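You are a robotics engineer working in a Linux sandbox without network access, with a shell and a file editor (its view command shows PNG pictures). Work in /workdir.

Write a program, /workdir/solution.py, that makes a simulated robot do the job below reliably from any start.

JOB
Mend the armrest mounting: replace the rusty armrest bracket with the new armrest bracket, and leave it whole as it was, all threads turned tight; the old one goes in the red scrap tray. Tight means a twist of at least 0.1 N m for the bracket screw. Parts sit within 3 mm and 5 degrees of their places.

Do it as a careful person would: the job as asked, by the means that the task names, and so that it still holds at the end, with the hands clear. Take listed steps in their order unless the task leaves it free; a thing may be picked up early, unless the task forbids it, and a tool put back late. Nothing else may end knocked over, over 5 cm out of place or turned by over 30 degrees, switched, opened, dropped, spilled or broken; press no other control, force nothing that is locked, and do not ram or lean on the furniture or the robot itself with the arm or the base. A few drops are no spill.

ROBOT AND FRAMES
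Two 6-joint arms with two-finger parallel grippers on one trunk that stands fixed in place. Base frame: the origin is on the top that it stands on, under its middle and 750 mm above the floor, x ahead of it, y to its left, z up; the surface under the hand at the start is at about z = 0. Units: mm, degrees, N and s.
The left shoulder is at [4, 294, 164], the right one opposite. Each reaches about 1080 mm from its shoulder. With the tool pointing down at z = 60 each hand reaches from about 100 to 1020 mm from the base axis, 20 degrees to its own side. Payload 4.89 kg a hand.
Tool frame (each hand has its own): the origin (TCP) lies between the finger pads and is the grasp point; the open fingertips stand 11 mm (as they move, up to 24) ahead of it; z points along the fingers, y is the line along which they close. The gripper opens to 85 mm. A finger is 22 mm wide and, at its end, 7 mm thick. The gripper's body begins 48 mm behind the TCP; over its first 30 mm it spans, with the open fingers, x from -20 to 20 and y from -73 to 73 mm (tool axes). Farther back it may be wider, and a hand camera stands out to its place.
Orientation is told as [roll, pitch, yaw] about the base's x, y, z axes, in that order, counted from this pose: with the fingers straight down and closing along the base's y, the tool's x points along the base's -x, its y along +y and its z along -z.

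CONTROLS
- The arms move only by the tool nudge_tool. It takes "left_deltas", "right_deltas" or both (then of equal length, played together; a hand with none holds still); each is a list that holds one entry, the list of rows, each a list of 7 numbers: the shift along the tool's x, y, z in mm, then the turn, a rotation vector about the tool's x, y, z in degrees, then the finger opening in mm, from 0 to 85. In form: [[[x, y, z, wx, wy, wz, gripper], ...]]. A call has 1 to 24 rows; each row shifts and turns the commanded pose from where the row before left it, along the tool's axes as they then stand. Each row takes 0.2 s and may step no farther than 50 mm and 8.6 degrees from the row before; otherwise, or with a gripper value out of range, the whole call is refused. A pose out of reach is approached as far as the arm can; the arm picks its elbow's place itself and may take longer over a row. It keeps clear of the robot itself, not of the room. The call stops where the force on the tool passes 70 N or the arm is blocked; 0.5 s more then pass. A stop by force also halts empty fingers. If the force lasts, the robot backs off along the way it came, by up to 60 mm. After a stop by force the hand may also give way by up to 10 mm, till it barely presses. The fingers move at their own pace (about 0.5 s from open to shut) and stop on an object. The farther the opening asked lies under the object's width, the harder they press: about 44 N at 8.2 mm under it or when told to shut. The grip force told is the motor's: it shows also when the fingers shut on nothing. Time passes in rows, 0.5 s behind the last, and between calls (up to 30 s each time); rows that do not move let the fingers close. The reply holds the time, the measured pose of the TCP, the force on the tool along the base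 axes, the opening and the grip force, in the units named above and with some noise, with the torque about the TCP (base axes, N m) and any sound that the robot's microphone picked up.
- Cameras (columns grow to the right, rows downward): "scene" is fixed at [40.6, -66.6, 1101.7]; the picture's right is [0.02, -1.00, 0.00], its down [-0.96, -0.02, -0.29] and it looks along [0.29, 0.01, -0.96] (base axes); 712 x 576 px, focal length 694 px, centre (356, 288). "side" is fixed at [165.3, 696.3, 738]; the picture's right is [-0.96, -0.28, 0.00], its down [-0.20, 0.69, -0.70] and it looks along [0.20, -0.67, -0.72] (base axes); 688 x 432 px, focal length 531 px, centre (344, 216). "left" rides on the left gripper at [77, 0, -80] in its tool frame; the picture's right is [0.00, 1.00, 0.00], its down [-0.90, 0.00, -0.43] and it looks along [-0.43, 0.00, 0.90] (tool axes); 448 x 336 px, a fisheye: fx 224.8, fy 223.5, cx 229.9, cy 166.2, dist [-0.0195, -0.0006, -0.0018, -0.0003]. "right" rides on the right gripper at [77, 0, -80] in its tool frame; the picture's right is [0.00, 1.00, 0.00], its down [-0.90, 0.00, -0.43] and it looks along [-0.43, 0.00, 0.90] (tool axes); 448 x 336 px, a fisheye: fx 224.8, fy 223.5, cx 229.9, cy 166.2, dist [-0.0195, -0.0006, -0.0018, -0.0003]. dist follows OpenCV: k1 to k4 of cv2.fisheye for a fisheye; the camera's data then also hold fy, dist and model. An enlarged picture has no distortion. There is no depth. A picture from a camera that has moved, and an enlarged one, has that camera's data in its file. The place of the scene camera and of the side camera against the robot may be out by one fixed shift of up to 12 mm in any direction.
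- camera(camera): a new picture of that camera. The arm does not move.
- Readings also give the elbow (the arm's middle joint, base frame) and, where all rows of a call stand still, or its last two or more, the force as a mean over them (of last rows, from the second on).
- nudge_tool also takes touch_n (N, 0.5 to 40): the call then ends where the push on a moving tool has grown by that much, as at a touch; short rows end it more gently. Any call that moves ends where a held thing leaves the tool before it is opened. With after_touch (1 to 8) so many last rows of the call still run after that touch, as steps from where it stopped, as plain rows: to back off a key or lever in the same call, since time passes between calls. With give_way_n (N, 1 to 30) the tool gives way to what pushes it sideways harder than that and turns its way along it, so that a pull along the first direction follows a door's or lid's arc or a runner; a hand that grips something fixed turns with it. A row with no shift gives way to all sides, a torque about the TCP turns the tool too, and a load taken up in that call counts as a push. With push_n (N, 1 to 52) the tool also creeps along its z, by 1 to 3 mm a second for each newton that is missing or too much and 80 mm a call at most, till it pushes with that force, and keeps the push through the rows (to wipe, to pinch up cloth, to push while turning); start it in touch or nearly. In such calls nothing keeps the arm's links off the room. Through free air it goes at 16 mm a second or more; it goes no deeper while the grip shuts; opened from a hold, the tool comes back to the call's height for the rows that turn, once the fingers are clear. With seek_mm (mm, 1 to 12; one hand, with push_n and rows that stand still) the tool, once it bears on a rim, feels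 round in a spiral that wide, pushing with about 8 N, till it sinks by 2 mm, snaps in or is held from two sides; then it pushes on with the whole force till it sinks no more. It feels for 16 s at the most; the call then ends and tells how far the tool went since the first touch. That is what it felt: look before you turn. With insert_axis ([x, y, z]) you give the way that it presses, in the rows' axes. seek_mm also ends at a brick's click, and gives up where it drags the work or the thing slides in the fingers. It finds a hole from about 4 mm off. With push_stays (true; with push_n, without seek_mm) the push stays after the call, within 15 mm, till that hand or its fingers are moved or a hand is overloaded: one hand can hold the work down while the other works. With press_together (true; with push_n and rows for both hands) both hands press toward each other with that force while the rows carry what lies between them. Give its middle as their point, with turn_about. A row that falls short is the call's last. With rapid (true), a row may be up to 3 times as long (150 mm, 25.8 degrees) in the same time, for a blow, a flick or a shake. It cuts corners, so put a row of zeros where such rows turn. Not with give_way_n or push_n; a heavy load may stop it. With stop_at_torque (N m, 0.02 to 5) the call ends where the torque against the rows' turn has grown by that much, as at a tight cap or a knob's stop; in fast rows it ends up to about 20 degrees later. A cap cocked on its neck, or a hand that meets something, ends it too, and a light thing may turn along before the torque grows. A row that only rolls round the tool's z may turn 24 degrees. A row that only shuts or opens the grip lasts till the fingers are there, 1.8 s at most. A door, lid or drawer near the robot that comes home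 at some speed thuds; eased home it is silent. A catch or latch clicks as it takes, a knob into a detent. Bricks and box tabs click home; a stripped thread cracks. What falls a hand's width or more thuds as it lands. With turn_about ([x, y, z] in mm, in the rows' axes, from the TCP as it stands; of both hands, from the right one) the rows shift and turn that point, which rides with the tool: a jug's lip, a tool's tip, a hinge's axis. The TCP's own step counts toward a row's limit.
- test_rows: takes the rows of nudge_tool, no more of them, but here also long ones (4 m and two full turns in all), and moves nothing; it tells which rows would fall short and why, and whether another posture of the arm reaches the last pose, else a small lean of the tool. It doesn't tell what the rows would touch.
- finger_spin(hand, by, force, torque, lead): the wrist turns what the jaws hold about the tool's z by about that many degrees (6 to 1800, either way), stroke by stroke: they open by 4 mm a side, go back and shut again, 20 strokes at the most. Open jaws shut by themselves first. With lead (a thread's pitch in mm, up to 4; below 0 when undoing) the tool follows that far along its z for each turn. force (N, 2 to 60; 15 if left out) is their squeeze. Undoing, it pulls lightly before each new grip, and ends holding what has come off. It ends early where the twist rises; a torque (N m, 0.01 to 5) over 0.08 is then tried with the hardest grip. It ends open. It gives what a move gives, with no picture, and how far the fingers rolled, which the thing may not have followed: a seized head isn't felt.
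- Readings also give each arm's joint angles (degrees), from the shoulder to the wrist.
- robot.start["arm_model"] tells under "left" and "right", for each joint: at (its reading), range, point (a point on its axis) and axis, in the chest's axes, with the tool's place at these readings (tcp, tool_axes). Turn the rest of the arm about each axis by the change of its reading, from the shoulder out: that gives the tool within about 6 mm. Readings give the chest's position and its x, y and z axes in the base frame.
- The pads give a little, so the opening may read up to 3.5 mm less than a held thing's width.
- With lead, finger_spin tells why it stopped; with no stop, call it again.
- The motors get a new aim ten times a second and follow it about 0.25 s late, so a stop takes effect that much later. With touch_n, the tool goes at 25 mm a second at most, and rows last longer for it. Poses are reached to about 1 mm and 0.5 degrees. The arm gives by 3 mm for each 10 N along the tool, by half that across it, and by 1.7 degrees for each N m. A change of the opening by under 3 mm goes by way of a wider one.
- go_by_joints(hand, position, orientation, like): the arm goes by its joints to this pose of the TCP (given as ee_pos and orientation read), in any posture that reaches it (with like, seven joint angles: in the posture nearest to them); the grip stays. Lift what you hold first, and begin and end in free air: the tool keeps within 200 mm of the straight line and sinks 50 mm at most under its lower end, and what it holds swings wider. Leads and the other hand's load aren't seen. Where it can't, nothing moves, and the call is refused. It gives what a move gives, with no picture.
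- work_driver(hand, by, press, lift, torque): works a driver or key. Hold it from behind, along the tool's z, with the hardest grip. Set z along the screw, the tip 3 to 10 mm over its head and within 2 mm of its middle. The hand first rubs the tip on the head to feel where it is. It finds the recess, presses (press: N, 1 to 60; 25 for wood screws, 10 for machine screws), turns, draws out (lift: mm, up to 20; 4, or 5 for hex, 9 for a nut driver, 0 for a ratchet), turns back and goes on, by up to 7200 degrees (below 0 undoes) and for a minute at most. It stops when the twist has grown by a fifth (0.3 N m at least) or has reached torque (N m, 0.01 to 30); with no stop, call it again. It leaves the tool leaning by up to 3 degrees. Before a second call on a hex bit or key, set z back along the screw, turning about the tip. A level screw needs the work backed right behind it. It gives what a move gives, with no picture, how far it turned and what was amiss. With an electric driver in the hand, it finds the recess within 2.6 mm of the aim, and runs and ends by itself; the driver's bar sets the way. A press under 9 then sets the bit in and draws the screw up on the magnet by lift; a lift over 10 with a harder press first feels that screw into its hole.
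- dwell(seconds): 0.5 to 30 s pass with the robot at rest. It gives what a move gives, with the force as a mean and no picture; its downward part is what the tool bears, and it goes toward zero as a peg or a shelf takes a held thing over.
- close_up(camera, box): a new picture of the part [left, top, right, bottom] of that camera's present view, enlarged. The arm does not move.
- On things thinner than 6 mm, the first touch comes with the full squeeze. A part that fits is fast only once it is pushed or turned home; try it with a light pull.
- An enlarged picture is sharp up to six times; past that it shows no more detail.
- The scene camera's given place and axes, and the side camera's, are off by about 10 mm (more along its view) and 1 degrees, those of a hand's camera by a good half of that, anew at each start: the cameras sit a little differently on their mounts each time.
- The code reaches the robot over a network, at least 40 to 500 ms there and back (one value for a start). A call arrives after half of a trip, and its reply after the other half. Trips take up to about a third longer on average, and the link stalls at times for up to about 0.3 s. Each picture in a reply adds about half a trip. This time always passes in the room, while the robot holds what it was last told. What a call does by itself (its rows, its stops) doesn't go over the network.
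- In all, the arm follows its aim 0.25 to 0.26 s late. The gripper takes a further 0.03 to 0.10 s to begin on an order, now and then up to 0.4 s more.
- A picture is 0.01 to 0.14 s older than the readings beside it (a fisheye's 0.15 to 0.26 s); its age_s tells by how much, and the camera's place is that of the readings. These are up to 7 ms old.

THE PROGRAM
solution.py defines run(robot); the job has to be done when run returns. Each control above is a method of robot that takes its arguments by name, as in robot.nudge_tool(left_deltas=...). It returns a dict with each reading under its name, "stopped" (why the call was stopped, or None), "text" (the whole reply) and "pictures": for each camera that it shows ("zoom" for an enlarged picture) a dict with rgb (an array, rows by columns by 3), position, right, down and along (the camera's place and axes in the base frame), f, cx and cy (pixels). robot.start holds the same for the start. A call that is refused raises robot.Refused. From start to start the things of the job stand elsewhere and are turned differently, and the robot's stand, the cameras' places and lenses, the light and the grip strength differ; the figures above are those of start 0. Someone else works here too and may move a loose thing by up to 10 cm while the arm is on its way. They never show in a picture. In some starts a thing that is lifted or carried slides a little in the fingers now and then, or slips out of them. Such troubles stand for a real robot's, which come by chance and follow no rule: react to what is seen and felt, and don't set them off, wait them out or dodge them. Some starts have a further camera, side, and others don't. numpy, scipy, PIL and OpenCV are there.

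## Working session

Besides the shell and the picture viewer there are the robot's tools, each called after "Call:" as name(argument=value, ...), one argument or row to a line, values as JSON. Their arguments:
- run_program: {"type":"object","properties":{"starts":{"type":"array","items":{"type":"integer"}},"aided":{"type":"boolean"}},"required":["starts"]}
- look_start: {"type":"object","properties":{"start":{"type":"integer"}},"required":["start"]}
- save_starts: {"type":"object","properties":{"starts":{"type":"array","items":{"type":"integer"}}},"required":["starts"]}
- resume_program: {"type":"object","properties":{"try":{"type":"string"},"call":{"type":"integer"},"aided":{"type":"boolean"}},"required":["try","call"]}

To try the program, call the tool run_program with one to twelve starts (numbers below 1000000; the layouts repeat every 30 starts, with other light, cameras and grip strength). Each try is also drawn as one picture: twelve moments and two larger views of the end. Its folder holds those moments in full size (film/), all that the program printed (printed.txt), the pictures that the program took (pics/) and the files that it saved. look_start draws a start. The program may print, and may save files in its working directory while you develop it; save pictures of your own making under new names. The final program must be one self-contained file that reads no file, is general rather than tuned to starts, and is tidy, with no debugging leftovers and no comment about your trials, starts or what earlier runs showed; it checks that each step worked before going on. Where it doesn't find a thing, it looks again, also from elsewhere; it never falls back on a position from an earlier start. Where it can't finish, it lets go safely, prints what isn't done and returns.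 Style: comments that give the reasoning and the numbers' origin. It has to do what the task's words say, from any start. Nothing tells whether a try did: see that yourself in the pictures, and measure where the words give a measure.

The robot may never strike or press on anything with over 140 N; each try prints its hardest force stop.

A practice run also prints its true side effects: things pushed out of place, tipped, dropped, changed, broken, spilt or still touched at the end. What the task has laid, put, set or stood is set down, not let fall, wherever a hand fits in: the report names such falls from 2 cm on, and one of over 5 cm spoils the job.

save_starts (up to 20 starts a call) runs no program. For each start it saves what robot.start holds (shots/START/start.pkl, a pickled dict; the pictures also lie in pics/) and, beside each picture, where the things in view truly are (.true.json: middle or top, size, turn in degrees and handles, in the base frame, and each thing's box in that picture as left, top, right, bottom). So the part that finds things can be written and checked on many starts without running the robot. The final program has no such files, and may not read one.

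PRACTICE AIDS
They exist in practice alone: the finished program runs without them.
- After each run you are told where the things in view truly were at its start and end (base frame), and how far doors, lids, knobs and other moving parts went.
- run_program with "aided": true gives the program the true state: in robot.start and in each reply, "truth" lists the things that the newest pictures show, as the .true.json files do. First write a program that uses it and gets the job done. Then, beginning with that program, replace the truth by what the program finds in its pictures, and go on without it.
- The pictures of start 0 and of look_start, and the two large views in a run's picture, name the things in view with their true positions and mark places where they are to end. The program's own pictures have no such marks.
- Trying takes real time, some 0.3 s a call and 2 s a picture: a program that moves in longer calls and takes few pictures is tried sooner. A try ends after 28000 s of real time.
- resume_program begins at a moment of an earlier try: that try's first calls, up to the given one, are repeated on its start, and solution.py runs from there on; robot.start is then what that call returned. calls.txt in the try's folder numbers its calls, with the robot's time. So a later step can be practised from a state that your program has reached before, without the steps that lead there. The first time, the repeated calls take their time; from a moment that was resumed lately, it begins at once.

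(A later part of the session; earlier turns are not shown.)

View /workdir/v/a.png

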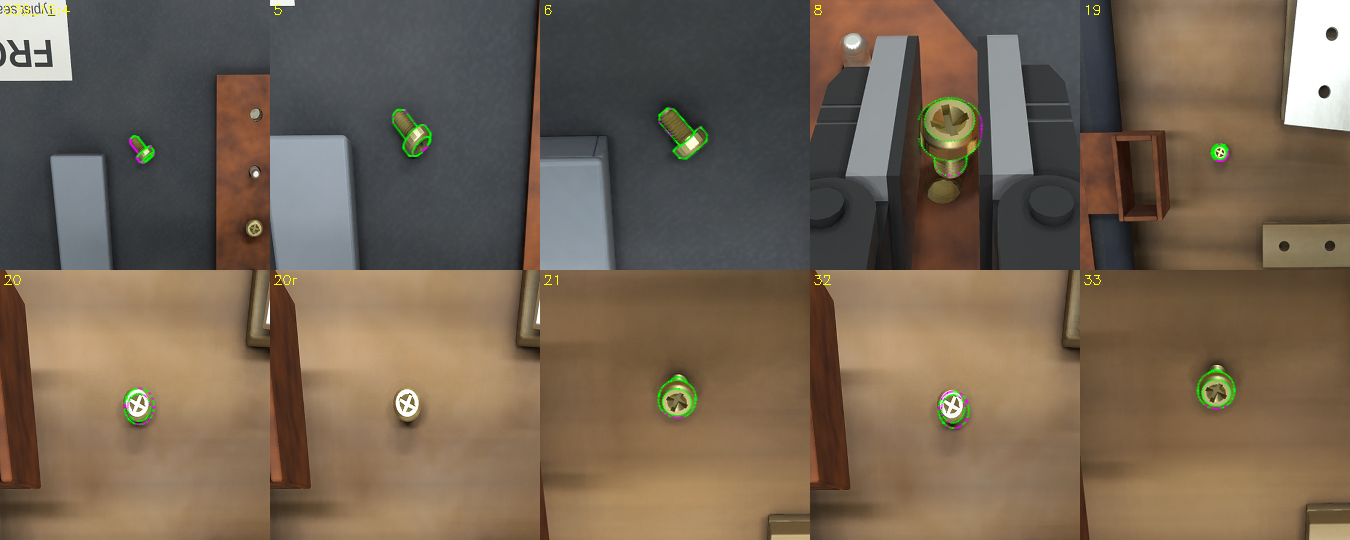

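```bash
cd /workdir; ls; wc -l src/*.py hooks.py; cat mk.sh; cat src/f_job.py
```

```text
M.pkl
M20.pkl
dv.py
e1.py
e2.py
e3.py
e4.py
e5.py
e6.py
e7.py
f.sh
hooks.py
layouts.pkl
lib0.py
mk.sh
mont.py
pics
pv.py
runs
shots
solution.py
src
start0
t1.py
t10.py
t11.py
t12.py
t13.py
t14.py
t15.py
t15b.py
t2.py
t3.py
t4.py
t5.py
t6.py
t7.py
t8.py
t9.py
v
vis0.py
x1.py
x2.py
x3.py
x4.py
x5.py
x6.py
   97 src/a_geo.py
  179 src/b_shapes.py
  243 src/c_eye.py
  147 src/d_arm.py
  249 src/e_handler.py
  475 src/f_job.py
   94 hooks.py
 1484 total
#!/bin/sh
cd /workdir; if [ "$1" = final ]; then cat src/[a-f]_*.py > solution.py; else cat src/[a-f]_*.py hooks.py > solution.py; fi; python3 -m pyflakes solution.py 2>/dev/null; python3 -c "import solution" && wc -l solution.py


# ----------------------------------------------------------------------- the job

def leaning(grasp, leans=(0, 10, 15, 20, 25)):
    """A grasp, then the same with the hand leant about its closing line, as near the arm's foot it must be."""
    return [grasp @ turn(y=angle) for angle in leans]


def tilts(*angles):
    """No tilt, and tilts by each of these angles to all sides, about 8 degrees apart."""
    return [np.eye(4)] + [turn(*apply(turn(z=side), [angle, 0, 0])) for angle in angles
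                          for side in np.linspace(0, 360, 4 * round(angle / 5 + 0.5), endpoint=False)]


# Grasps, as hand poses in the thing's frame. The fingertips stop 2 to 3 mm over what lies under them.
COVER_GRASPS = leaning(shift(z=28) @ DOWN, (0,))
BRACKET_GRASPS = leaning(level([0, SOCKET_Y, 28], 90) @ DOWN, (0, -10, -15, -20, -25))
DRIVER_GRASPS = leaning(shift(z=-19) @ DOWN)
SCREW_GRASP = shift(z=18.6) @ DOWN
SCREW_SQUEEZE = 5.0  # the opening asked for on a head of 11 mm: about 30 N
SCREW_MIDDLE = shift(z=-SCREW_LENGTH / 2)
# How a stray screw may rest: upright or leaning, on its head, or on the rims of its head and its tip.
ATTITUDES = tilts(13) + [turn(x=180)] + [turn(z=yaw) @ turn(y=-77) for yaw in range(0, 360, 15)]
COVER_PARK, SPARE_PLACE = shift(40, -110, -PLATE), shift(20, -195)  # free places on the seat, in the mount's frame
MEETING = level([420, 40, 449], 45)  # the driver's pose when the right hand comes to its bar
RIGHT_PARK = level([480, -480, 400]) @ DOWN
LOOSE = HEAD_HEIGHT + THREAD  # the head's top over the plate, when the screw is not turned in
PARKED = SCREW_LENGTH - BLOCK_BORE  # the head's top over the block
TIGHT = 0.17  # N m: the 0.1 asked for, and a margin for the noise of two readings
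RECESS = 2.0  # how deep the bit sits in a head


class Job(Handler):

    def __init__(self, robot):
        super().__init__(robot)
        self.helper = Arm(robot, 'right')
        self.helper_camera = Camera(self.helper)
        lying = [raised(LYING, z) for z in (SEAT_Z, 0)]
        self.mount = Thing('armrest mounting', COVERED, [MOUNT_Z])
        self.cover = Thing('cover', COVER, [SEAT_Z, MOUNT_Z + 8, 0], (-90, 90))
        self.rusty = Thing('rusty bracket', RUSTY, [MOUNT_Z] + lying)
        self.new = Thing('new bracket', NEW, [REST_Z] + lying)
        self.block = Thing('screw block', BLOCK, [BLOCK_HEIGHT], (-180, 0))
        self.tray = Thing('red tray', TRAY, [TRAY_Z], (-90, 90))
        self.driver = Thing('electric driver', DRIVER, [DRIVER_Z], (-45, 45))
        self.stand = Thing("driver's stand", STAND, [STAND_Z], (-90, 90))
        self.screws = [Thing('screw', SCREW, [SEAT_Z]) for _ in SCREW_HOLES]
        # For each screw that stands in a hole: the thing with the hole, and the head's pose in its frame.
        self.homes = {screw: (self.mount, shift(x, 0, HEAD_HEIGHT)) for screw, x in zip(self.screws, SCREW_HOLES)}
        self.way = None  # whether the driver's bar was last seen set to drive in

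    def screens(self):
        screens = [(SCREW, base.pose @ head) for base, head in self.homes.values() if base.pose is not None]
        return screens + ([(BARE, self.mount.pose)] if self.mount.shape in (RUSTY, NEW) else [])

    def steps(self):
        """The steps in their order: what each does, its method and that method's arguments."""
        yield 'the things found', self.get_bearings
        yield 'the cover taken off', self.cover_off
        for k, screw in enumerate(self.screws):
            yield f'screw {k + 1} undone', self.drive, screw, False
        yield 'the driver put back', self.return_driver
        for k, screw in enumerate(self.screws):
            yield f'screw {k + 1} taken out', self.move_screw, screw, self.block, shift(BLOCK_HOLES[k]), PARKED
        yield 'the rusty bracket in the tray', self.scrap_rusty
        yield 'the new bracket on the pins', self.fit_new
        for k, screw in reversed(list(enumerate(self.screws))):
            yield f'screw {k + 1} put in', self.move_screw, screw, self.mount, shift(SCREW_HOLES[k]), LOOSE
        for k, screw in enumerate(self.screws):
            yield f'screw {k + 1} driven tight', self.drive, screw, True
        yield 'the driver put back', self.return_driver
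        yield 'the cover put on', self.cover_on

    def give_up(self):
        """Sets down what is still held, by touch, and takes the hand clear."""
        try:
            if self.check_hold() and self.load is self.driver:
                self.persist(self.return_driver, tries=2)
        except Unfinished:
            pass
        try:
            if self.check_hold():
                x, y = (self.mount.pose @ SPARE_PLACE)[:2, 3]
                self.go(level([x, y, self.height()]) @ DOWN)
                self.arm.move(at_height(self.arm.aim, SEAT_Z + 20), pace=5, touch=6)
                self.release(self.arm.pose @ self.grip)
            self.arm.move(at_height(self.arm.aim, max(300, self.arm.aim[2, 3])))
        except Trouble as trouble:
            print('the hand could not be taken clear:', trouble)

    # ------------------------------------------------------------ looking round

    def get_bearings(self):
        self.arm.opening = 60
        self.arm.move(at_height(self.arm.aim, 420))
        self.helper.move(at_height(self.helper.aim, RIGHT_PARK[2, 3]), RIGHT_PARK)
        if not self.camera.mount.any():
            self.calibrate()
        # Everything is found before anything is undone, and while the hand is empty and its view free.
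        things = self.mount, self.new, self.tray, self.driver
        for place in LOOKOUTS:
            missing = [thing for thing in things if thing.pose is None]
            if not missing:
                return
            picture = self.look_round(place)
            for thing in missing:
                thing.pose = self.sight(thing, picture)
        if any(thing.pose is None for thing in things):
            raise Trouble('not seen: ' + ', '.join(thing.name for thing in things if thing.pose is None))

    def calibrate(self):
        """Learns how the camera sits on the hand, from looks at the block from several sides."""
        middle = self.survey(self.block, 250)[:3, 3]
        views = []
        # Yaw, pitch, distance and side step. The side steps lead away from the leaflet behind the block.
        for yaw, pitch, distance, side in ((0, 0, 190, 0), (-80, 0, 210, -45), (-80, -20, 240, 0), (0, 20, 230, 50),
                                           (80, 0, 210, 45), (80, -20, 300, 0), (0, 0, 330, 0)):
            goal = self.camera.vantage(middle, distance, yaw, 25, pitch) @ shift(y=side)
            if self.arm.reaches(goal, 0):
                self.arm.move(*self.arm.route(goal, 0))
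                picture = self.camera.take(middle, 78)
                pose = locate(BLOCK, picture, [self.block.pose @ turn(z=a) for a in range(-6, 7, 2)], 28,
                              [3, 3, 10, 0, 0, 3])
                views += [(picture, pose)] if pose is not None else []
        if len(views) < 5:
            raise Trouble('too few looks showed the screw block')
        mount, self.block.pose, share = calibrate(BLOCK, *zip(*views), BLOCK_HEIGHT)
        if share < 0.6:
            raise Trouble('the looks at the screw block do not agree')
        self.camera.mount = mount

    # ---------------------------------------------------------------- the cover

    def beside(self, seat, offset):
        """A vantage for find(): the load is held at this offset from its seat, and leaves the view free."""
        return lambda pose: pose @ shift(*offset) @ seat @ inv(self.grip)

    def cover_off(self):
        if self.cover.pose is None:
            self.cover.pose = self.survey(self.mount)
        if not self.load:
            self.pick(self.cover, COVER_GRASPS, 32, 40)
            self.lift(30)
        self.set_down(self.mount.pose @ COVER_PARK, 0, 8)
        self.mount.shape = RUSTY

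    def cover_on(self):
        arm = self.arm
        if not self.load:
            self.pick(self.cover, COVER_GRASPS, 32, 40)
            self.lift(30)
        mount = self.find(self.mount, self.beside(np.eye(4), (60, -65, 70)))
        self.inspect()  # here, over the dark seat: over the bracket, its edges would pass for the cover's
        self.go(raised(mount, PIN_TOP + 12) @ inv(self.grip))
        arm.move(raised(mount, PIN_TOP + 6) @ inv(self.grip), pace=5)
        # The cover fits its pins closely, and is fast once it has snapped onto them.
        arm.sound = ''
        self.lower(self.grip[:3, 3], mount[:3, 3], PIN_TOP, 4, 4)
        if 'snap' not in arm.sound:
            arm.nudge([arm.aim] * 4, push_n=15, seek_mm=3)
        if not self.check_hold() or (arm.pose @ self.grip)[2, 3] > mount[2, 3] + 5:
            raise Trouble('the cover has not gone onto its pins')
        self.release(mount)
        if 'snap' not in arm.sound:
            self.press(raised(mount, COVER_HEIGHT))
        miss = between(mount, self.survey(self.cover, 180))
        if norm(miss[:3]) > 3 or norm(miss[3:]) > 3 or 'snap' not in arm.sound:
            raise Trouble('the cover has not snapped into its place')

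    def press(self, top):
        """Presses on a place with the shut fingers."""
        arm = self.arm
        arm.fingers(0)
        arm.move(raised(top, fingertip(0) + 10) @ DOWN, pace=10)
        arm.move(raised(top, fingertip(0) - 4) @ DOWN, pace=3, touch=5)
        arm.nudge([arm.aim] * 8, push_n=30)
        arm.rise(40)
        arm.fingers(60)

    # ------------------------------------------------------------- the brackets

    def scrap_rusty(self):
        if not self.load:
            if self.rusty.pose is None:
                self.rusty.pose = self.mount.pose
            self.pick(self.rusty, BRACKET_GRASPS, 48, 45)
            self.lift(35)
        self.mount.shape = BARE

        def vantage(tray):
            # The bracket leaves the view free straight under the camera; at 370 mm it passes over the driver.
            goal = self.camera.vantage(tray[:3, 3], 370, heading(tray) + 90, 0)
            return self.reachable(shift(out) @ goal for out in (0, 50, 100, 150))

        tray = self.find(self.tray, vantage)
        # Near the arm's foot the hand has to lean outward: the bracket then lands on its far end first.
        far_end = shift(100, 0, TRAY_FLOOR - TRAY_Z)
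        seats = [far_end @ turn(y=tilt) @ shift(-88 if tilt else -100) @ turn(z=yaw) @ shift(y=-33) @ LYING
                 for tilt in (0, 4, 8, 12, 16) for yaw in (0, 180)]
        goal = shift(8) @ self.reachable(shift(-8) @ tray @ seat @ inv(self.grip) for seat in seats)
        self.set_down(goal @ self.grip, TRAY_Z, 8)
        self.arm.rise(150, pace=45)
        inside = between(self.survey(self.tray, 340), self.survey(self.rusty, 300))
        if abs(inside[0]) > 30 or abs(inside[1]) > 50:
            raise Trouble('the rusty bracket is not in the tray')

    def fit_new(self):
        if not self.load:
            self.pick(self.new, BRACKET_GRASPS, 48, 45)
            self.lift(35)
        mount = self.find(self.mount, self.beside(np.eye(4), (0, 50, 45)))
        self.set_down(mount, PIN_TOP + PLATE, 4, force=6)
        miss = between(mount, self.survey(self.new))
        if norm(miss[:3]) > 2.5 or norm(miss[3:]) > 3:
            raise Trouble('the new bracket is not in its place')
        self.mount.shape, self.mount.pose = NEW, at_height(level(self.new.pose[:3, 3], heading(self.new.pose)), MOUNT_Z)

    # --------------------------------------------------------------- the screws

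    def over_hole(self, base, hole):
        """Brings the fingers over a hole, and gives the hole's pose as seen from there."""
        def vantage(pose):
            # The fingers hide what lies ahead of them, so they stand past the thing's middle.
            x, y, z = (pose @ hole)[:3, 3]
            return level([max(x, pose[0, 3] + 30), y, z + 65]) @ DOWN
        return level((self.find(base, vantage) @ hole)[:3, 3])

    def stands(self, hole, height):
        """Whether a screw stands in this hole, upright or leaning, with its head at this height."""
        pivot = raised(hole, -3)
        guesses = [pivot @ tilt @ shift(z=height + 3) for tilt in tilts(7, 13, 19)]
        pose = locate(SCREW, self.camera.take(guesses[0][:3, 3], 14), guesses, 5, [1, 1, 0, 3, 3, 0], 0.66)
        return pose is not None and norm(apply(pose, [0, 0, -height - 3]) - pivot[:3, 3]) < 2.5

    def see_load(self, last, pads):
        if self.load.shape is not SCREW:
            return super().see_load(last, pads)
        # A screw is too small for its size to tell its distance, so its depth in the fingers is kept.
        # Its tip is seen to about 1.5 mm, no better than the grip tells it, so only a clear change counts.
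        picture, head = self.camera.take(apply(last, SCREW.points), 6), shift(z=-HEAD_HEIGHT / 2)
        near, share = fit(SCREW, picture, last, [1, 1, 0, 1.5, 1.5, 0])
        pose = near if share > 0.55 else None
        if share < 0.72:
            guesses = [last @ head @ tilt @ inv(head) for tilt in tilts(8, 16, 24, 32, 40)]
            other = locate(SCREW, picture, guesses, 6, [1, 1, 0, 4, 4, 0], max(0.6, share + 0.12))
            pose = pose if other is None else other
        if pose is None:
            return None
        moved = norm(apply(pose - last, [0, 0, -SCREW_LENGTH])) > 2 or lean(inv(last) @ pose) > 7
        return pose if moved else last

    def at_home(self, screw):
        """Whether a screw stands in the hole in which it was left. If not, it counts as strayed."""
        if screw not in self.homes:
            return False
        base, head = self.homes[screw]
        self.arm.opening = 19
        for yaw in (0, -35):
            hole = self.over_hole(base, at_height(head, 0))
            screw.pose = raised(hole, head[2, 3])
            self.go(raised(hole, 50) @ turn(z=yaw) @ DOWN)
            if self.stands(hole, head[2, 3]):
                return True
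        del self.homes[screw]
        return False

    def take_screw(self, screw):
        """Sees to it that the screw hangs upright in the fingers."""
        if not self.load and not self.at_home(screw):
            self.recover(screw)
        if self.load and self.grip[0, 2] > 0.8:  # it was picked up lying
            self.stand_up(screw)
        if not self.load:
            self.seize(screw, screw.pose @ SCREW_GRASP, 11, SCREW_SQUEEZE)
            self.lift(22)
            self.homes.pop(screw, None)

    def insert(self, hole, height, attitude):
        """Stands the screw that is held in a hole, with its head at this height."""
        depth, tip = SCREW_LENGTH - height, shift(z=-SCREW_LENGTH)
        self.set_down(raised(hole, -depth) @ attitude @ inv(tip), depth, depth - 2.5, tip[:3, 3], force=3)

    def move_screw(self, screw, base, hole, height):
        self.take_screw(screw)
        place = self.over_hole(base, hole)
        self.insert(place, height, np.eye(4))
        self.homes[screw] = base, raised(hole, height)
        if not self.stands(place, height) and not self.at_home(screw):
            raise Trouble('the screw does not stand in its hole')

    # ------------------------------------------------- a screw that has got away

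    def see_screw(self, eye, sight, heights):
        """The pose of a screw whose middle lies on a line of sight at about one of these heights, or None."""
        middles = [eye + sight * (z - eye[2]) / sight[2] for z in heights]
        guesses = [shift(*middle) @ attitude @ inv(SCREW_MIDDLE) for middle in middles for attitude in ATTITUDES]
        return locate(SCREW, self.camera.take(middles, 14), guesses, 8, [1, 1, 1, 4, 4, 0], 0.6)

    def pinpoint(self, eye, sight):
        """The pose of a screw on this line of sight, or None.

        Its size tells only whether it is on the table or on the seat; two close looks that cross tell its place.
        """
        pose, lines = self.see_screw(eye, sight, (8, SEAT_Z + 8)), []
        while pose is not None:
            middle = (pose @ SCREW_MIDDLE)[:3, 3]
            lines.append((eye, unit(middle - eye)))
            if len(lines) == 3:
                return shift(*(crossing(lines[1:]) - middle)) @ pose
            slant = -8 if len(lines) == 1 else 28
            self.go(self.reachable(self.camera.vantage(middle, 230, yaw, slant) for yaw in (0, -40, 40)))
            pose = self.see_screw(*lines[-1], middle[2] + np.array([0, -16, 16]))
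            eye = self.camera.pose()[:3, 3]
        return None

    def find_stray(self, screw):
        self.arm.opening = 60
        others = np.array([(base.pose @ head)[:3, 3] for base, head in self.homes.values()]).reshape(-1, 3)
        for place in screw.lookouts():
            picture = self.look_round(place, 180)
            for sight in picture.specks(11 * picture.focal / (picture.eye[2] - SEAT_Z / 2), 6):
                if all(norm(np.cross(others - picture.eye, sight), axis=1) > 9):
                    pose = self.pinpoint(picture.eye, sight)
                    if pose is not None:
                        screw.pose = pose
                        return pose
        raise Unfinished('a screw is lost')

    def recover(self, screw):
        """Finds a stray screw. The fingers end over it if it stands upright, and hold it if it lay."""
        pose = self.find_stray(screw)
        head, tip = apply(pose, [(0, 0, -HEAD_HEIGHT / 2), (0, 0, -SCREW_LENGTH)])
        self.arm.opening = 19
        if lean(pose) < 40:
            screw.pose = level(head + HEAD_HEIGHT / 2 * UP)
            self.go(raised(screw.pose, 40) @ SCREW_GRASP)
        elif lean(pose) < 130:
            # The pads take the head by a corner, so that the shank sticks out, away from the camera.
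            yaw, corner = np.degrees(np.arctan2(*(tip - head)[1::-1])), shift(-6, 0, fingertip(11) - 4.2) @ DOWN
            grasp = self.reachable(level(head, yaw + aside) @ corner for aside in (0, -8, 8))
            self.go(raised(grasp, 40))
            self.seize(screw, grasp, 11, SCREW_SQUEEZE)
            self.lift(22)
        else:
            self.arm.opening = 0
            start, end = (level(tip + [0, y, fingertip(0) - 3]) @ DOWN for y in (20, -5))
            self.go(start)
            self.arm.move(end, pace=3, touch=10)
            raise Trouble('the screw stood on its head, and has been pushed over')

    def stand_up(self, screw):
        """Stands a screw that is held lying in the bracket's near hole, which is free while one is on its way.

        The hand leans over by 65 degrees, camera up, out past the seat's edge. The hole takes the
        12 degrees by which the screw then still leans.
        """
        hole = shift(SCREW_HOLES[0])
        place = self.over_hole(self.mount, hole)
        self.arm.rise(90, pace=30)
        hand = self.reachable(raised(place, 20) @ turn(z=yaw) @ turn(y=65) @ DOWN @ shift(z=-20)
                              for yaw in (130, 145, 115, 100, 160))
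        held = hand @ self.grip
        self.insert(place, LOOSE, shift(*-held[:3, 3]) @ held)
        self.homes[screw] = self.mount, raised(hole, LOOSE)
        self.arm.rise(90, pace=30)
        if not self.at_home(screw):
            raise Trouble('the screw does not stand in its hole')

    # --------------------------------------------------------------- the driver

    def take_driver(self):
        if not self.load:
            self.pick(self.driver, DRIVER_GRASPS, 42, 65)
            self.stand.pose = at_height(self.driver.pose, STAND_Z)
            self.lift(DRIVER_Z - 20)

    def return_driver(self):
        self.take_driver()
        seat = shift(z=DRIVER_Z - STAND_Z)
        self.go(raised(self.stand.pose @ seat, DRIVER_Z - 20) @ inv(self.grip))
        stand = self.find(self.stand, self.beside(seat, (12, 0, STAND_BORE + 30)))
        self.set_down(stand @ seat, STAND_BORE, 8, (0, 0, -DRIVER_LENGTH), force=6)

    def set_bar(self, inward):
        """The right hand pushes the driver's bar across: with its green end in, it drives in."""
        helper = self.helper
        self.go(MEETING @ inv(self.grip))
        self.inspect()
        # The open fingers come level round the bar, 3 mm under its middle to stay clear of the body.
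        fork = self.arm.pose @ self.grip @ shift(z=-BAR_DEPTH - 3) @ turn(y=-80) @ DOWN
        ready = fork @ shift(z=-120)
        helper.move(shift(60, -60, 0) @ ready, ready)

        def drives_in():
            rgb = self.helper_camera.take(fork[:3, 3], 45).rgb
            return bool(np.sum(likeness(rgb, RED) > 0.5) > np.sum(likeness(rgb, GREEN) > 0.5))

        self.way = drives_in()
        if self.way != inward:
            helper.move(fork, pace=20)
            helper.move(fork @ shift(y=-21 if inward else 21), pace=1.5, touch=8)
            helper.move(fork, ready, pace=20)
            self.way = drives_in()
        helper.move(shift(60, -60, 0) @ ready, RIGHT_PARK)
        if self.way != inward:
            raise Trouble("the driver's bar has not gone across")

    def drive(self, screw, inward):
        """Sets the bit in a screw's recess and presses, which starts the motor, till the screw moves no more."""
        self.take_driver()
        if self.way != inward:
            self.set_bar(inward)
        arm, head = self.arm, self.homes[screw][1]
        seat = head @ shift(z=DRIVER_LENGTH)
        mount = self.find(self.mount, self.beside(seat, (55, 0, 25)))
        self.go(raised(mount @ seat, 12) @ inv(self.grip))
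        self.inspect()
        arm.move(raised(mount @ seat, 7) @ inv(self.grip), pace=5)
        tip, top = apply(self.grip, [0, 0, -DRIVER_LENGTH]), (mount @ head)[:3, 3]
        arm.bring(tip, top + 3 * UP, pace=3)
        self.homes[screw] = self.mount, at_height(head, LOOSE)  # as high as it may stand from now on
        if not arm.bring(tip, top - (head[2, 3] + 2) * UP, pace=1, touch=3):
            raise Trouble('the bit met no screw')
        stopped = self.drive_in() if inward else self.drive_out()
        risen = apply(arm.pose, tip)[2] - mount[2, 3] + RECESS - HEAD_HEIGHT
        arm.rise(15, pace=5)
        if not (risen < THREAD / 3 if inward else risen > THREAD * 2 / 3):
            raise Trouble('the screw has not followed the driver')
        if not stopped:
            raise Trouble('the screw has not come to its stop')
        self.homes[screw] = self.mount, at_height(head, HEAD_HEIGHT if inward else LOOSE)

    def drive_out(self):
        """Keeps a steady push while the screw rises. Tells whether it has ceased to rise."""
        arm, heights = self.arm, []
        for _ in range(6):
            arm.nudge([arm.aim] * 20, push_n=12, insert_axis=[float(c) for c in -arm.aim[2, :3]])
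            heights.append(arm.pose[2, 3])
            if len(heights) > 1 and abs(heights[-1] - heights[-2]) < 0.6:
                return True
        return False

    def drive_in(self):
        """Follows the screw down a millimetre at a time. Tells whether it has come to a stop.

        The motor runs from a push of 7 N on and the arm gives, so the screw sets the pace. Once it is
        home, the twist leaps to about 0.5 N m and lifts the bit out of the recess: the wrist feels that
        twist, or the push that builds up. To push on would only hammer the driver up in the fingers.
        """
        arm = self.arm
        idle_force, idle_torque, stalls = arm.force[2], arm.torque[2], 0
        for _ in range(20):
            pace = 0 if arm.force[2] - idle_force > 11.5 else 0.25
            arm.nudge([raised(arm.aim, -pace * row) for row in (1, 2, 3, 4)])
            stalls += pace == 0
            if arm.torque[2] - idle_torque > TIGHT or stalls == 2:
                return True
        return False


def run(robot):
    job = Job(robot)
    steps = list(job.steps())
    for done, (words, action, *arguments) in enumerate(steps):
        try:
            job.persist(action, *arguments)
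        except Unfinished as reason:
            print('stopped:', reason)
            print('not done:', '; '.join(step[0] for step in steps[done:]))
            job.give_up()
            return
        print('done:', words)
    job.arm.move(at_height(job.arm.aim, 300))
```

```bash
cd /workdir; cat src/e_handler.py
```

```text
# ------------------------------------------------- finding, taking, setting down

class Thing:
    """A thing of the job and its last known pose.

    rests: the heights and tilts at which it may lie. yaws: its headings that look different.
    """

    def __init__(self, name, shape, rests, yaws=(-180, 180)):
        self.name, self.shape, self.yaws = name, shape, yaws
        self.rests = [shift(z=rest) if np.isscalar(rest) else rest for rest in rests]
        self.pose = None

    def guesses(self, place):
        """Every way in which it may lie at a place, so finely turned that its ends are within 3 mm."""
        reach = norm(self.shape.points[:, :2], axis=1).max()
        return [level([*place, 0], yaw) @ rest for rest in self.rests
                for yaw in np.arange(*self.yaws, min(6, np.degrees(6 / reach)))]

    def lookouts(self):
        """The places over which to look for it: its last one, then ever farther off."""
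        if self.pose is None:
            return LOOKOUTS
        last = self.pose[:2, 3]
        return [last] + sorted(LOOKOUTS, key=lambda place: norm(last - place))


# Places over which the camera looks round: the arm's half of the table, then its rim.
LOOKOUTS = ((330, 180), (330, -30), (285, 450), (460, 100), (200, 100), (460, 400), (460, -150), (250, -200))
LOOK_SLANT = 8.0  # the middle of the free view, between the picture's edge and the fingertips
# Where a load feels for its seat, round the place that was seen. The holes leave about 1.2 mm of play.
FEELERS = 1.5 * np.array([(0, 0, 0), (1, 0, 0), (-1, 0, 0), (0, 1, 0), (0, -1, 0), (2, 0, 0), (-2, 0, 0)])


class Handler:
    """The left arm with its camera."""

    def __init__(self, robot):
        self.arm = Arm(robot, 'left')
        self.camera = Camera(self.arm)
        self.load = None  # the thing in the fingers,
        self.grip = None  # its pose in the tool frame,
        self.width = 0.0  # and its width between them

    def screens(self):
        """Shapes and poses of things that hide parts of others."""
        return []

    def height(self):
        """The TCP's height at which hand and load pass 12 mm over the highest part of the work."""
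        depth = apply(self.grip, self.load.shape.points)[:, 2].max() if self.load else 0
        return MOUNT_Z + SOCKET_TOP + 12 + max(depth + 12, 28)

    def go(self, goal):
        if norm(goal[:2, 3] - self.arm.aim[:2, 3]) < 25 and norm(between(self.arm.aim, goal)[3:]) < 15:
            self.arm.move(goal, pace=20)
        else:
            self.arm.move(*self.arm.route(goal, self.height()), pace=30 if self.load else 45)

    def reachable(self, goals):
        """The first of these hand poses that the arm gets to."""
        for goal in goals:
            if self.arm.reaches(goal, self.height()):
                return goal
        raise Trouble('it is out of reach')

    def look(self, points, margin):
        picture = self.camera.take(points, margin)
        for shape, pose in self.screens():
            picture.behind(shape, pose)
        return picture.behind(self.load.shape, self.arm.pose @ self.grip) if self.load else picture

    def look_round(self, place, radius=330):
        """A wide picture from high over a place."""
        # Hand and load stay 300 mm up, over the drivers and the leaflet.
        goal = self.camera.vantage([*place, 0], max(505, self.height() + 270), slant=LOOK_SLANT)
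        self.go(self.reachable(shift(out) @ goal for out in (0, 60, 120, 180)))
        return self.look([*place, 0], radius)

    def sight(self, thing, picture):
        """The pose of a thing in the wide picture just taken, or None.

        The leaflet shows look-alikes, so a find counts only if an enlarged picture bears it out.
        """
        depth = picture.eye[2] - thing.rests[0][2, 3]
        middle = picture.eye[:2] + [depth * np.tan(np.radians(LOOK_SLANT)), 0]
        found = []
        for pose, _ in search(thing.shape, picture, thing.guesses(middle), 0.6 * depth, 4, apart=True):
            found += search(thing.shape, picture, thing.guesses(pose[:2, 3]), 25, 1)
        for guess, score in sorted(found, key=lambda hit: -hit[1])[:3]:
            pose = self.measure(thing, guess, 0.6) if score > 0.3 else None
            if pose is not None:
                return pose
        return None

    def whereabouts(self, thing):
        """Poses at which to look for a thing: its last one, then what wide looks show, ever farther off."""
        if thing.pose is not None:
            yield thing.pose
        for place in thing.lookouts():
            pose = self.sight(thing, self.look_round(place))
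            if pose is not None:
                yield pose

    def measure(self, thing, guess, least=0.5):
        """The thing's pose from an enlarged picture, or None if it is not within 16 mm of `guess`."""
        picture = self.look(apply(guess, thing.shape.points), 16)
        # A thing's known height tells its distance better than its size does, but only to a calibrated camera.
        loose = len(thing.rests) > 1
        doubt = [3, 3, 3 * loose if self.camera.mount.any() else 8, 3 * loose, 3 * loose, 3]
        return locate(thing.shape, picture, [guess @ turn(z=yaw) for yaw in (0, -2, 2, -4, 4, -6, 6)], 16, doubt, least)

    def find(self, thing, vantage):
        """Measures where a thing is now, from the hand pose that `vantage` gives for it."""
        for guess in self.whereabouts(thing):
            try:
                goal = vantage(guess)
            except Trouble:
                continue
            self.go(goal)
            pose = self.measure(thing, guess)
            if pose is not None:
                thing.pose = pose
                return pose
        raise Unfinished(f'the {thing.name} was not found within reach')

    def survey(self, thing, distance=200.0):
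        """Finds a thing from straight above."""
        def vantage(pose):
            return self.reachable(self.camera.vantage(pose[:3, 3], distance, 0, slant) for slant in (18, 5, -8))
        return self.find(thing, vantage)

    def pick(self, thing, grasps, width, hover):
        """Finds a thing, grips it by the first of `grasps` (in its frame) within reach, and lifts it."""
        def grasp(pose):
            return self.reachable(pose @ candidate for candidate in grasps)

        self.arm.opening = width + 20
        pose = self.find(thing, lambda guess: raised(grasp(guess), hover))
        self.seize(thing, grasp(pose), width)

    def seize(self, thing, grasp, width, opening=0.0):
        arm = self.arm
        arm.move(raised(grasp, 30), pace=20)
        if arm.move(raised(grasp, 10), pace=5, touch=12) or arm.move(grasp, pace=3, touch=8):
            if arm.pose[2, 3] > grasp[2, 3] + 2:
                raise Trouble(f'the fingers met something on the way to the {thing.name}')
            arm.rise(0.8)  # fingertips that scrape as they shut would cock what they take
        arm.fingers(opening)
        if not max(width - 4, opening + 1) < arm.gap < width + 4:
            raise Trouble(f'the fingers shut to {arm.gap:.0f} mm, not on the {thing.name}')
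        # The fingers bring the thing into their middle and square to their pads.
        grip = inv(arm.pose) @ thing.pose
        self.load, self.grip, self.width = thing, shift(y=-grip[1, 3]) @ grip, width

    def lift(self, by):
        """Draws the load straight up, at first gently, in case it is still fast."""
        if self.arm.move(raised(self.arm.aim, 15), pace=3, touch=25):
            raise Trouble(f'the {self.load.name} does not come free')
        self.arm.rise(by - 15, pace=15)

    def check_hold(self):
        """Notes it if the load has slipped out. Tells whether something is held."""
        if self.load and self.arm.gap < max(self.width - 5, self.arm.opening + 1):
            thing, fallen, self.load = self.load, self.arm.pose @ self.grip, None
            if norm(fallen[:2, 3] - thing.pose[:2, 3]) > 20:  # else it is back where it came from
                thing.pose = level([*fallen[:2, 3], 0], heading(fallen)) @ thing.rests[0]
        return self.load is not None

    def inspect(self):
        """Measures how the load sits in the fingers."""
        name, tool = self.load.name, self.arm.pose
        if not self.check_hold():
            raise Trouble(f'the {name} has slipped out')
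        pose = self.see_load(tool @ self.grip, tool @ shift(z=fingertip(self.width) - 4))
        if pose is None:
            raise Trouble(f'the {name} does not show in the fingers as it should')
        self.grip = inv(tool) @ pose

    def see_load(self, last, pads):
        """The load's pose. From its last one it can only have slid or swung between the pads."""
        guesses = [pads @ shift(z=slide) @ turn(y=swing) @ inv(pads) @ last
                   for slide in (0, 4, -4, 8, -8) for swing in sorted(range(-12, 13, 2), key=abs)]
        picture = self.camera.take(apply(last, self.load.shape.points), 14)
        return locate(self.load.shape, picture, guesses, 12, [3] * 6)

    def set_down(self, goal, entry, slack, point=(0, 0, 0), force=4.0):
        """Lowers the load to the pose `goal` by touch and lets go.

        entry: how far over the goal it can first meet something. slack: by how much it may stop short.
        point: the point of the load whose place matters most.
        """
        arm = self.arm
        self.go(raised(goal, entry + 12) @ inv(self.grip))
        self.inspect()
        arm.move(raised(goal, entry + 6) @ inv(self.grip), pace=5)
        held, place, short = apply(self.grip, point), apply(goal, point), entry
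        for aside in FEELERS:
            short = self.lower(held, place + aside, short, slack, force)
            if short < slack:
                return self.release(goal)
            arm.rise(2.5, pace=3)
        raise Trouble(f'the {self.load.name} stopped {short:.1f} mm short of its place')

    def lower(self, held, place, entry, slack, force):
        """Lowers a point of the tool frame toward a place till it touches; tells how far over it that is.

        The hand strays in a long move, so it goes in short ones till the load is well past `entry`.
        """
        height = entry + 3
        self.arm.bring(held, place + height * UP, pace=3)
        while height > -slack:
            fall = 7 if height > entry - 15 else 20
            height -= fall
            if self.arm.bring(held, place + height * UP, pace=fall / 5.9, touch=force):
                return apply(self.arm.pose, held)[2] - place[2]
        raise Trouble(f'the {self.load.name} met nothing where it was to go')

    def play(self):
        """How much wider than their load the fingers open. In the block a screw has close neighbours."""
        return 8 if self.width < 15 else 14

    def release(self, pose):
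        """Lets go of the load, which lies at `pose`, and rises till the fingertips are clear of it."""
        top = apply(pose, self.load.shape.points)[:, 2].max()
        self.load.pose, self.load = pose, None
        self.arm.fingers(self.width + self.play())
        self.arm.move(at_height(self.arm.aim, top + 55), pace=12)

    def persist(self, action, *arguments, tries=5):
        """Does a step, and begins it again after a trouble."""
        for _ in range(tries):
            try:
                return action(*arguments)
            except Trouble as trouble:
                print('trouble:', trouble)
                last = trouble
                self.back_off()
        raise Unfinished(last)

    def back_off(self):
        try:
            if not self.check_hold():
                self.arm.fingers(max(self.arm.gap, self.width + self.play()))
            self.arm.rise(30 if self.load else 60)
        except Trouble:
            self.check_hold()
```

```bash
cd /workdir; cat src/d_arm.py
```

```text
# -------------------------------------------------------------------- moving

# From the arm's model: the wrist lies 242 mm behind the TCP, in a plane 134 mm beside
# the first axis. With the wrist under 200 mm from that axis the shoulder swings in under it.
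WRIST, ARM_OFFSET, NEAREST = np.array([0, 0, -242.0]), 134.0, 200.0


class Arm:
    """One arm: its readings, and its moves as rows of nudge_tool."""

    def __init__(self, robot, side):
        self.robot, self.side = robot, side
        self.foot = np.array(robot.start['arm_model'][side]['point'][0][:2])  # the upright first axis
        self.sound = ''  # the last thing heard
        self.read(robot.start)
        self.aim = self.pose  # the commanded pose, from which rows count
        self.opening = min(85.0, self.gap)

    def read(self, reply):
        self.pose = shift(*reply[self.side + '_ee_pos'])
        self.pose[:3, :3] = Rotation.from_euler('xyz', reply[self.side + '_orientation'], degrees=True).as_matrix()
        self.pose = self.pose @ DOWN
        self.gap = reply[self.side + '_finger_gap']
        self.force, self.torque = np.array(reply[self.side + '_wrist_force']), np.array(reply[self.side + '_ft_torque'])
        self.roll = reply[self.side + '_joint angles'][6]
        self.sound = next((line for line in reply['text'].splitlines() if line.startswith('heard')), self.sound)

    def rows(self, poses):
        return [[*map(float, between(a, b)), float(self.opening)] for a, b in zip([self.aim] + poses, poses)]

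    def nudge(self, poses, **options):
        """Plays one row to each pose. Tells whether a touch ended it; a stop not asked for is a Trouble."""
        reply = self.robot.nudge_tool(**{self.side + '_deltas': [self.rows(poses)]}, **options)
        self.read(reply)
        stop = reply['stopped'] or ''
        touched = 'as much as was asked' in stop
        # The hand scatters by half a millimetre round its aim, so a small miss is believed only in part.
        miss = self.pose[:3, 3] - poses[-1][:3, 3]
        self.aim = shift(*(-0.65 * miss if norm(miss) < 1.5 and not stop else 0 * miss)) @ self.pose
        if stop and not touched and 'seek_mm' not in options:
            raise Trouble(stop)
        return touched

    def move(self, *poses, pace=45.0, touch=None):
        """Goes through the poses in straight lines, `pace` mm a row. Tells whether it touched."""
        path = []
        for start, end in zip((self.aim,) + poses, poses):
            change = between(start, end)
            count = int(max(norm(change[:3]) / pace, norm(change[3:]) / 7.5)) + 1
            path += [start @ step(change * (k + 1) / count) for k in range(count)]
        if pace > 10:
            path.append(path[-1])  # time to come to rest
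        for first in range(0, len(path), 24):
            if self.nudge(path[first:first + 24], **({'touch_n': touch} if touch else {})):
                return True
        if norm(between(self.pose, poses[-1])) > 8:
            raise Trouble('the hand has not got to where it was sent')
        return False

    def rise(self, by, pace=10.0):
        self.move(raised(self.aim, by), pace=pace)

    def bring(self, point, goal, **options):
        """Shifts the hand, without turning it, so that a point of the tool frame comes to `goal`."""
        return self.move(shift(*(goal - apply(self.aim, point))) @ self.aim, **options)

    def fingers(self, opening):
        self.opening = opening
        self.nudge([self.aim])

    def spin(self, **arguments):
        """finger_spin; gives the reason for which it stopped."""
        reply = self.robot.finger_spin(hand=self.side, **arguments)
        self.read(reply)
        self.aim, self.opening = self.pose, min(85.0, self.gap)
        return reply['stopped'] or ''

    def polar(self, pose):
        """The wrist's distance and bearing from the first axis, and the last joint's angle."""
        x, y = apply(pose, WRIST)[:2] - self.foot
        distance, bearing = np.hypot(x, y), np.degrees(np.arctan2(y, x))
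        slant = np.degrees(np.arcsin(ARM_OFFSET / max(distance, ARM_OFFSET)))
        return np.array([distance, bearing, wrap(heading(pose) - bearing - slant)])

    def route(self, goal, height):
        """Poses that lead to `goal`: up, round the arm's foot at that height, and down.

        The hand turns the way that keeps the last joint within its range.
        """
        start, end = self.polar(self.aim), self.polar(goal)
        start[2] = self.roll + wrap(start[2] - self.roll)
        tilts = [turn(z=-heading(pose)) @ shift(*-pose[:3, 3]) @ pose for pose in (self.aim, goal)]
        height = max(height, self.aim[2, 3], goal[2, 3])
        count = int(max(abs(end[1] - start[1]) / 20, abs(end[2] - start[2]) / 60)) + 1
        poses = []
        for share in np.linspace(0, 1, count + 1):
            distance, bearing, roll = start + share * (end - start)
            slant = np.degrees(np.arcsin(ARM_OFFSET / max(distance, ARM_OFFSET)))
            pose = turn(z=roll + bearing + slant) @ tilts[0] @ step(share * between(*tilts))
            wrist = self.foot + apply(turn(z=bearing), [distance, 0, 0])[:2]
            poses.append(shift(*(wrist - apply(pose, WRIST)[:2]), height) @ pose)
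        return poses + [goal]

    def reaches(self, goal, height):
        """Whether the arm gets to `goal`, with its shoulder clear of what stands under the hand."""
        if self.polar(goal)[0] < NEAREST:
            return False
        reply = self.robot.test_rows(**{self.side + '_deltas': [self.rows(self.route(goal, height))]})
        return 'every row is in reach' in reply['text']


class Camera:
    """A hand's camera."""

    def __init__(self, arm):
        self.arm, self.lens = arm, arm.robot.start['pictures'][arm.side]
        self.offset = inv(arm.pose) @ told_pose(self.lens)
        self.mount = np.zeros(6)

    def pose(self):
        return self.arm.pose @ self.offset @ step(self.mount)

    def take(self, points, margin=0.0):
        """An enlarged picture of these points and `margin` mm round them."""
        lens = self.lens
        local = apply(inv(self.pose()), np.atleast_2d(points))
        angle = np.arctan2(norm(local[:, :2], axis=1), local[:, 2])[:, None]
        pixels = unit(local[:, :2]) * lens['f'] * angle * (1 + lens['dist'][0] * angle ** 2) + [lens['cx'], lens['cy']]
        extra = lens['f'] * np.arctan(margin / norm(local, axis=1))[:, None]
        size = np.array(lens['rgb'].shape[1::-1]) - 1
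        low, high = np.clip([(pixels - extra).min(axis=0), (pixels + extra).max(axis=0)], 0, size)
        # A box of 76 pixels is the sixfold enlargement; past 330 the picture's rim is drawn out.
        half = np.clip((high - low) / 2, 38, [170, 165])
        middle = np.clip((low + high) / 2, half, size - half)
        corners = [int(c) for c in np.r_[middle - half, middle + half]]
        reply = self.arm.robot.close_up(camera=self.arm.side, box=corners)
        return Picture(reply['pictures']['zoom'], self.arm.pose, self.arm.gap, self.mount)

    def vantage(self, point, distance, yaw=0.0, slant=20.0, pitch=0.0):
        """The hand pose from which the point is seen `slant` degrees from the hand's axis.

        25 degrees is the picture's middle; the fingertips begin at about 33.
        """
        sight = apply(turn(y=-slant), [0, 0, distance])
        return level(point, yaw) @ turn(y=-pitch) @ DOWN @ shift(*-(self.offset[:3, 3] + sight))
```

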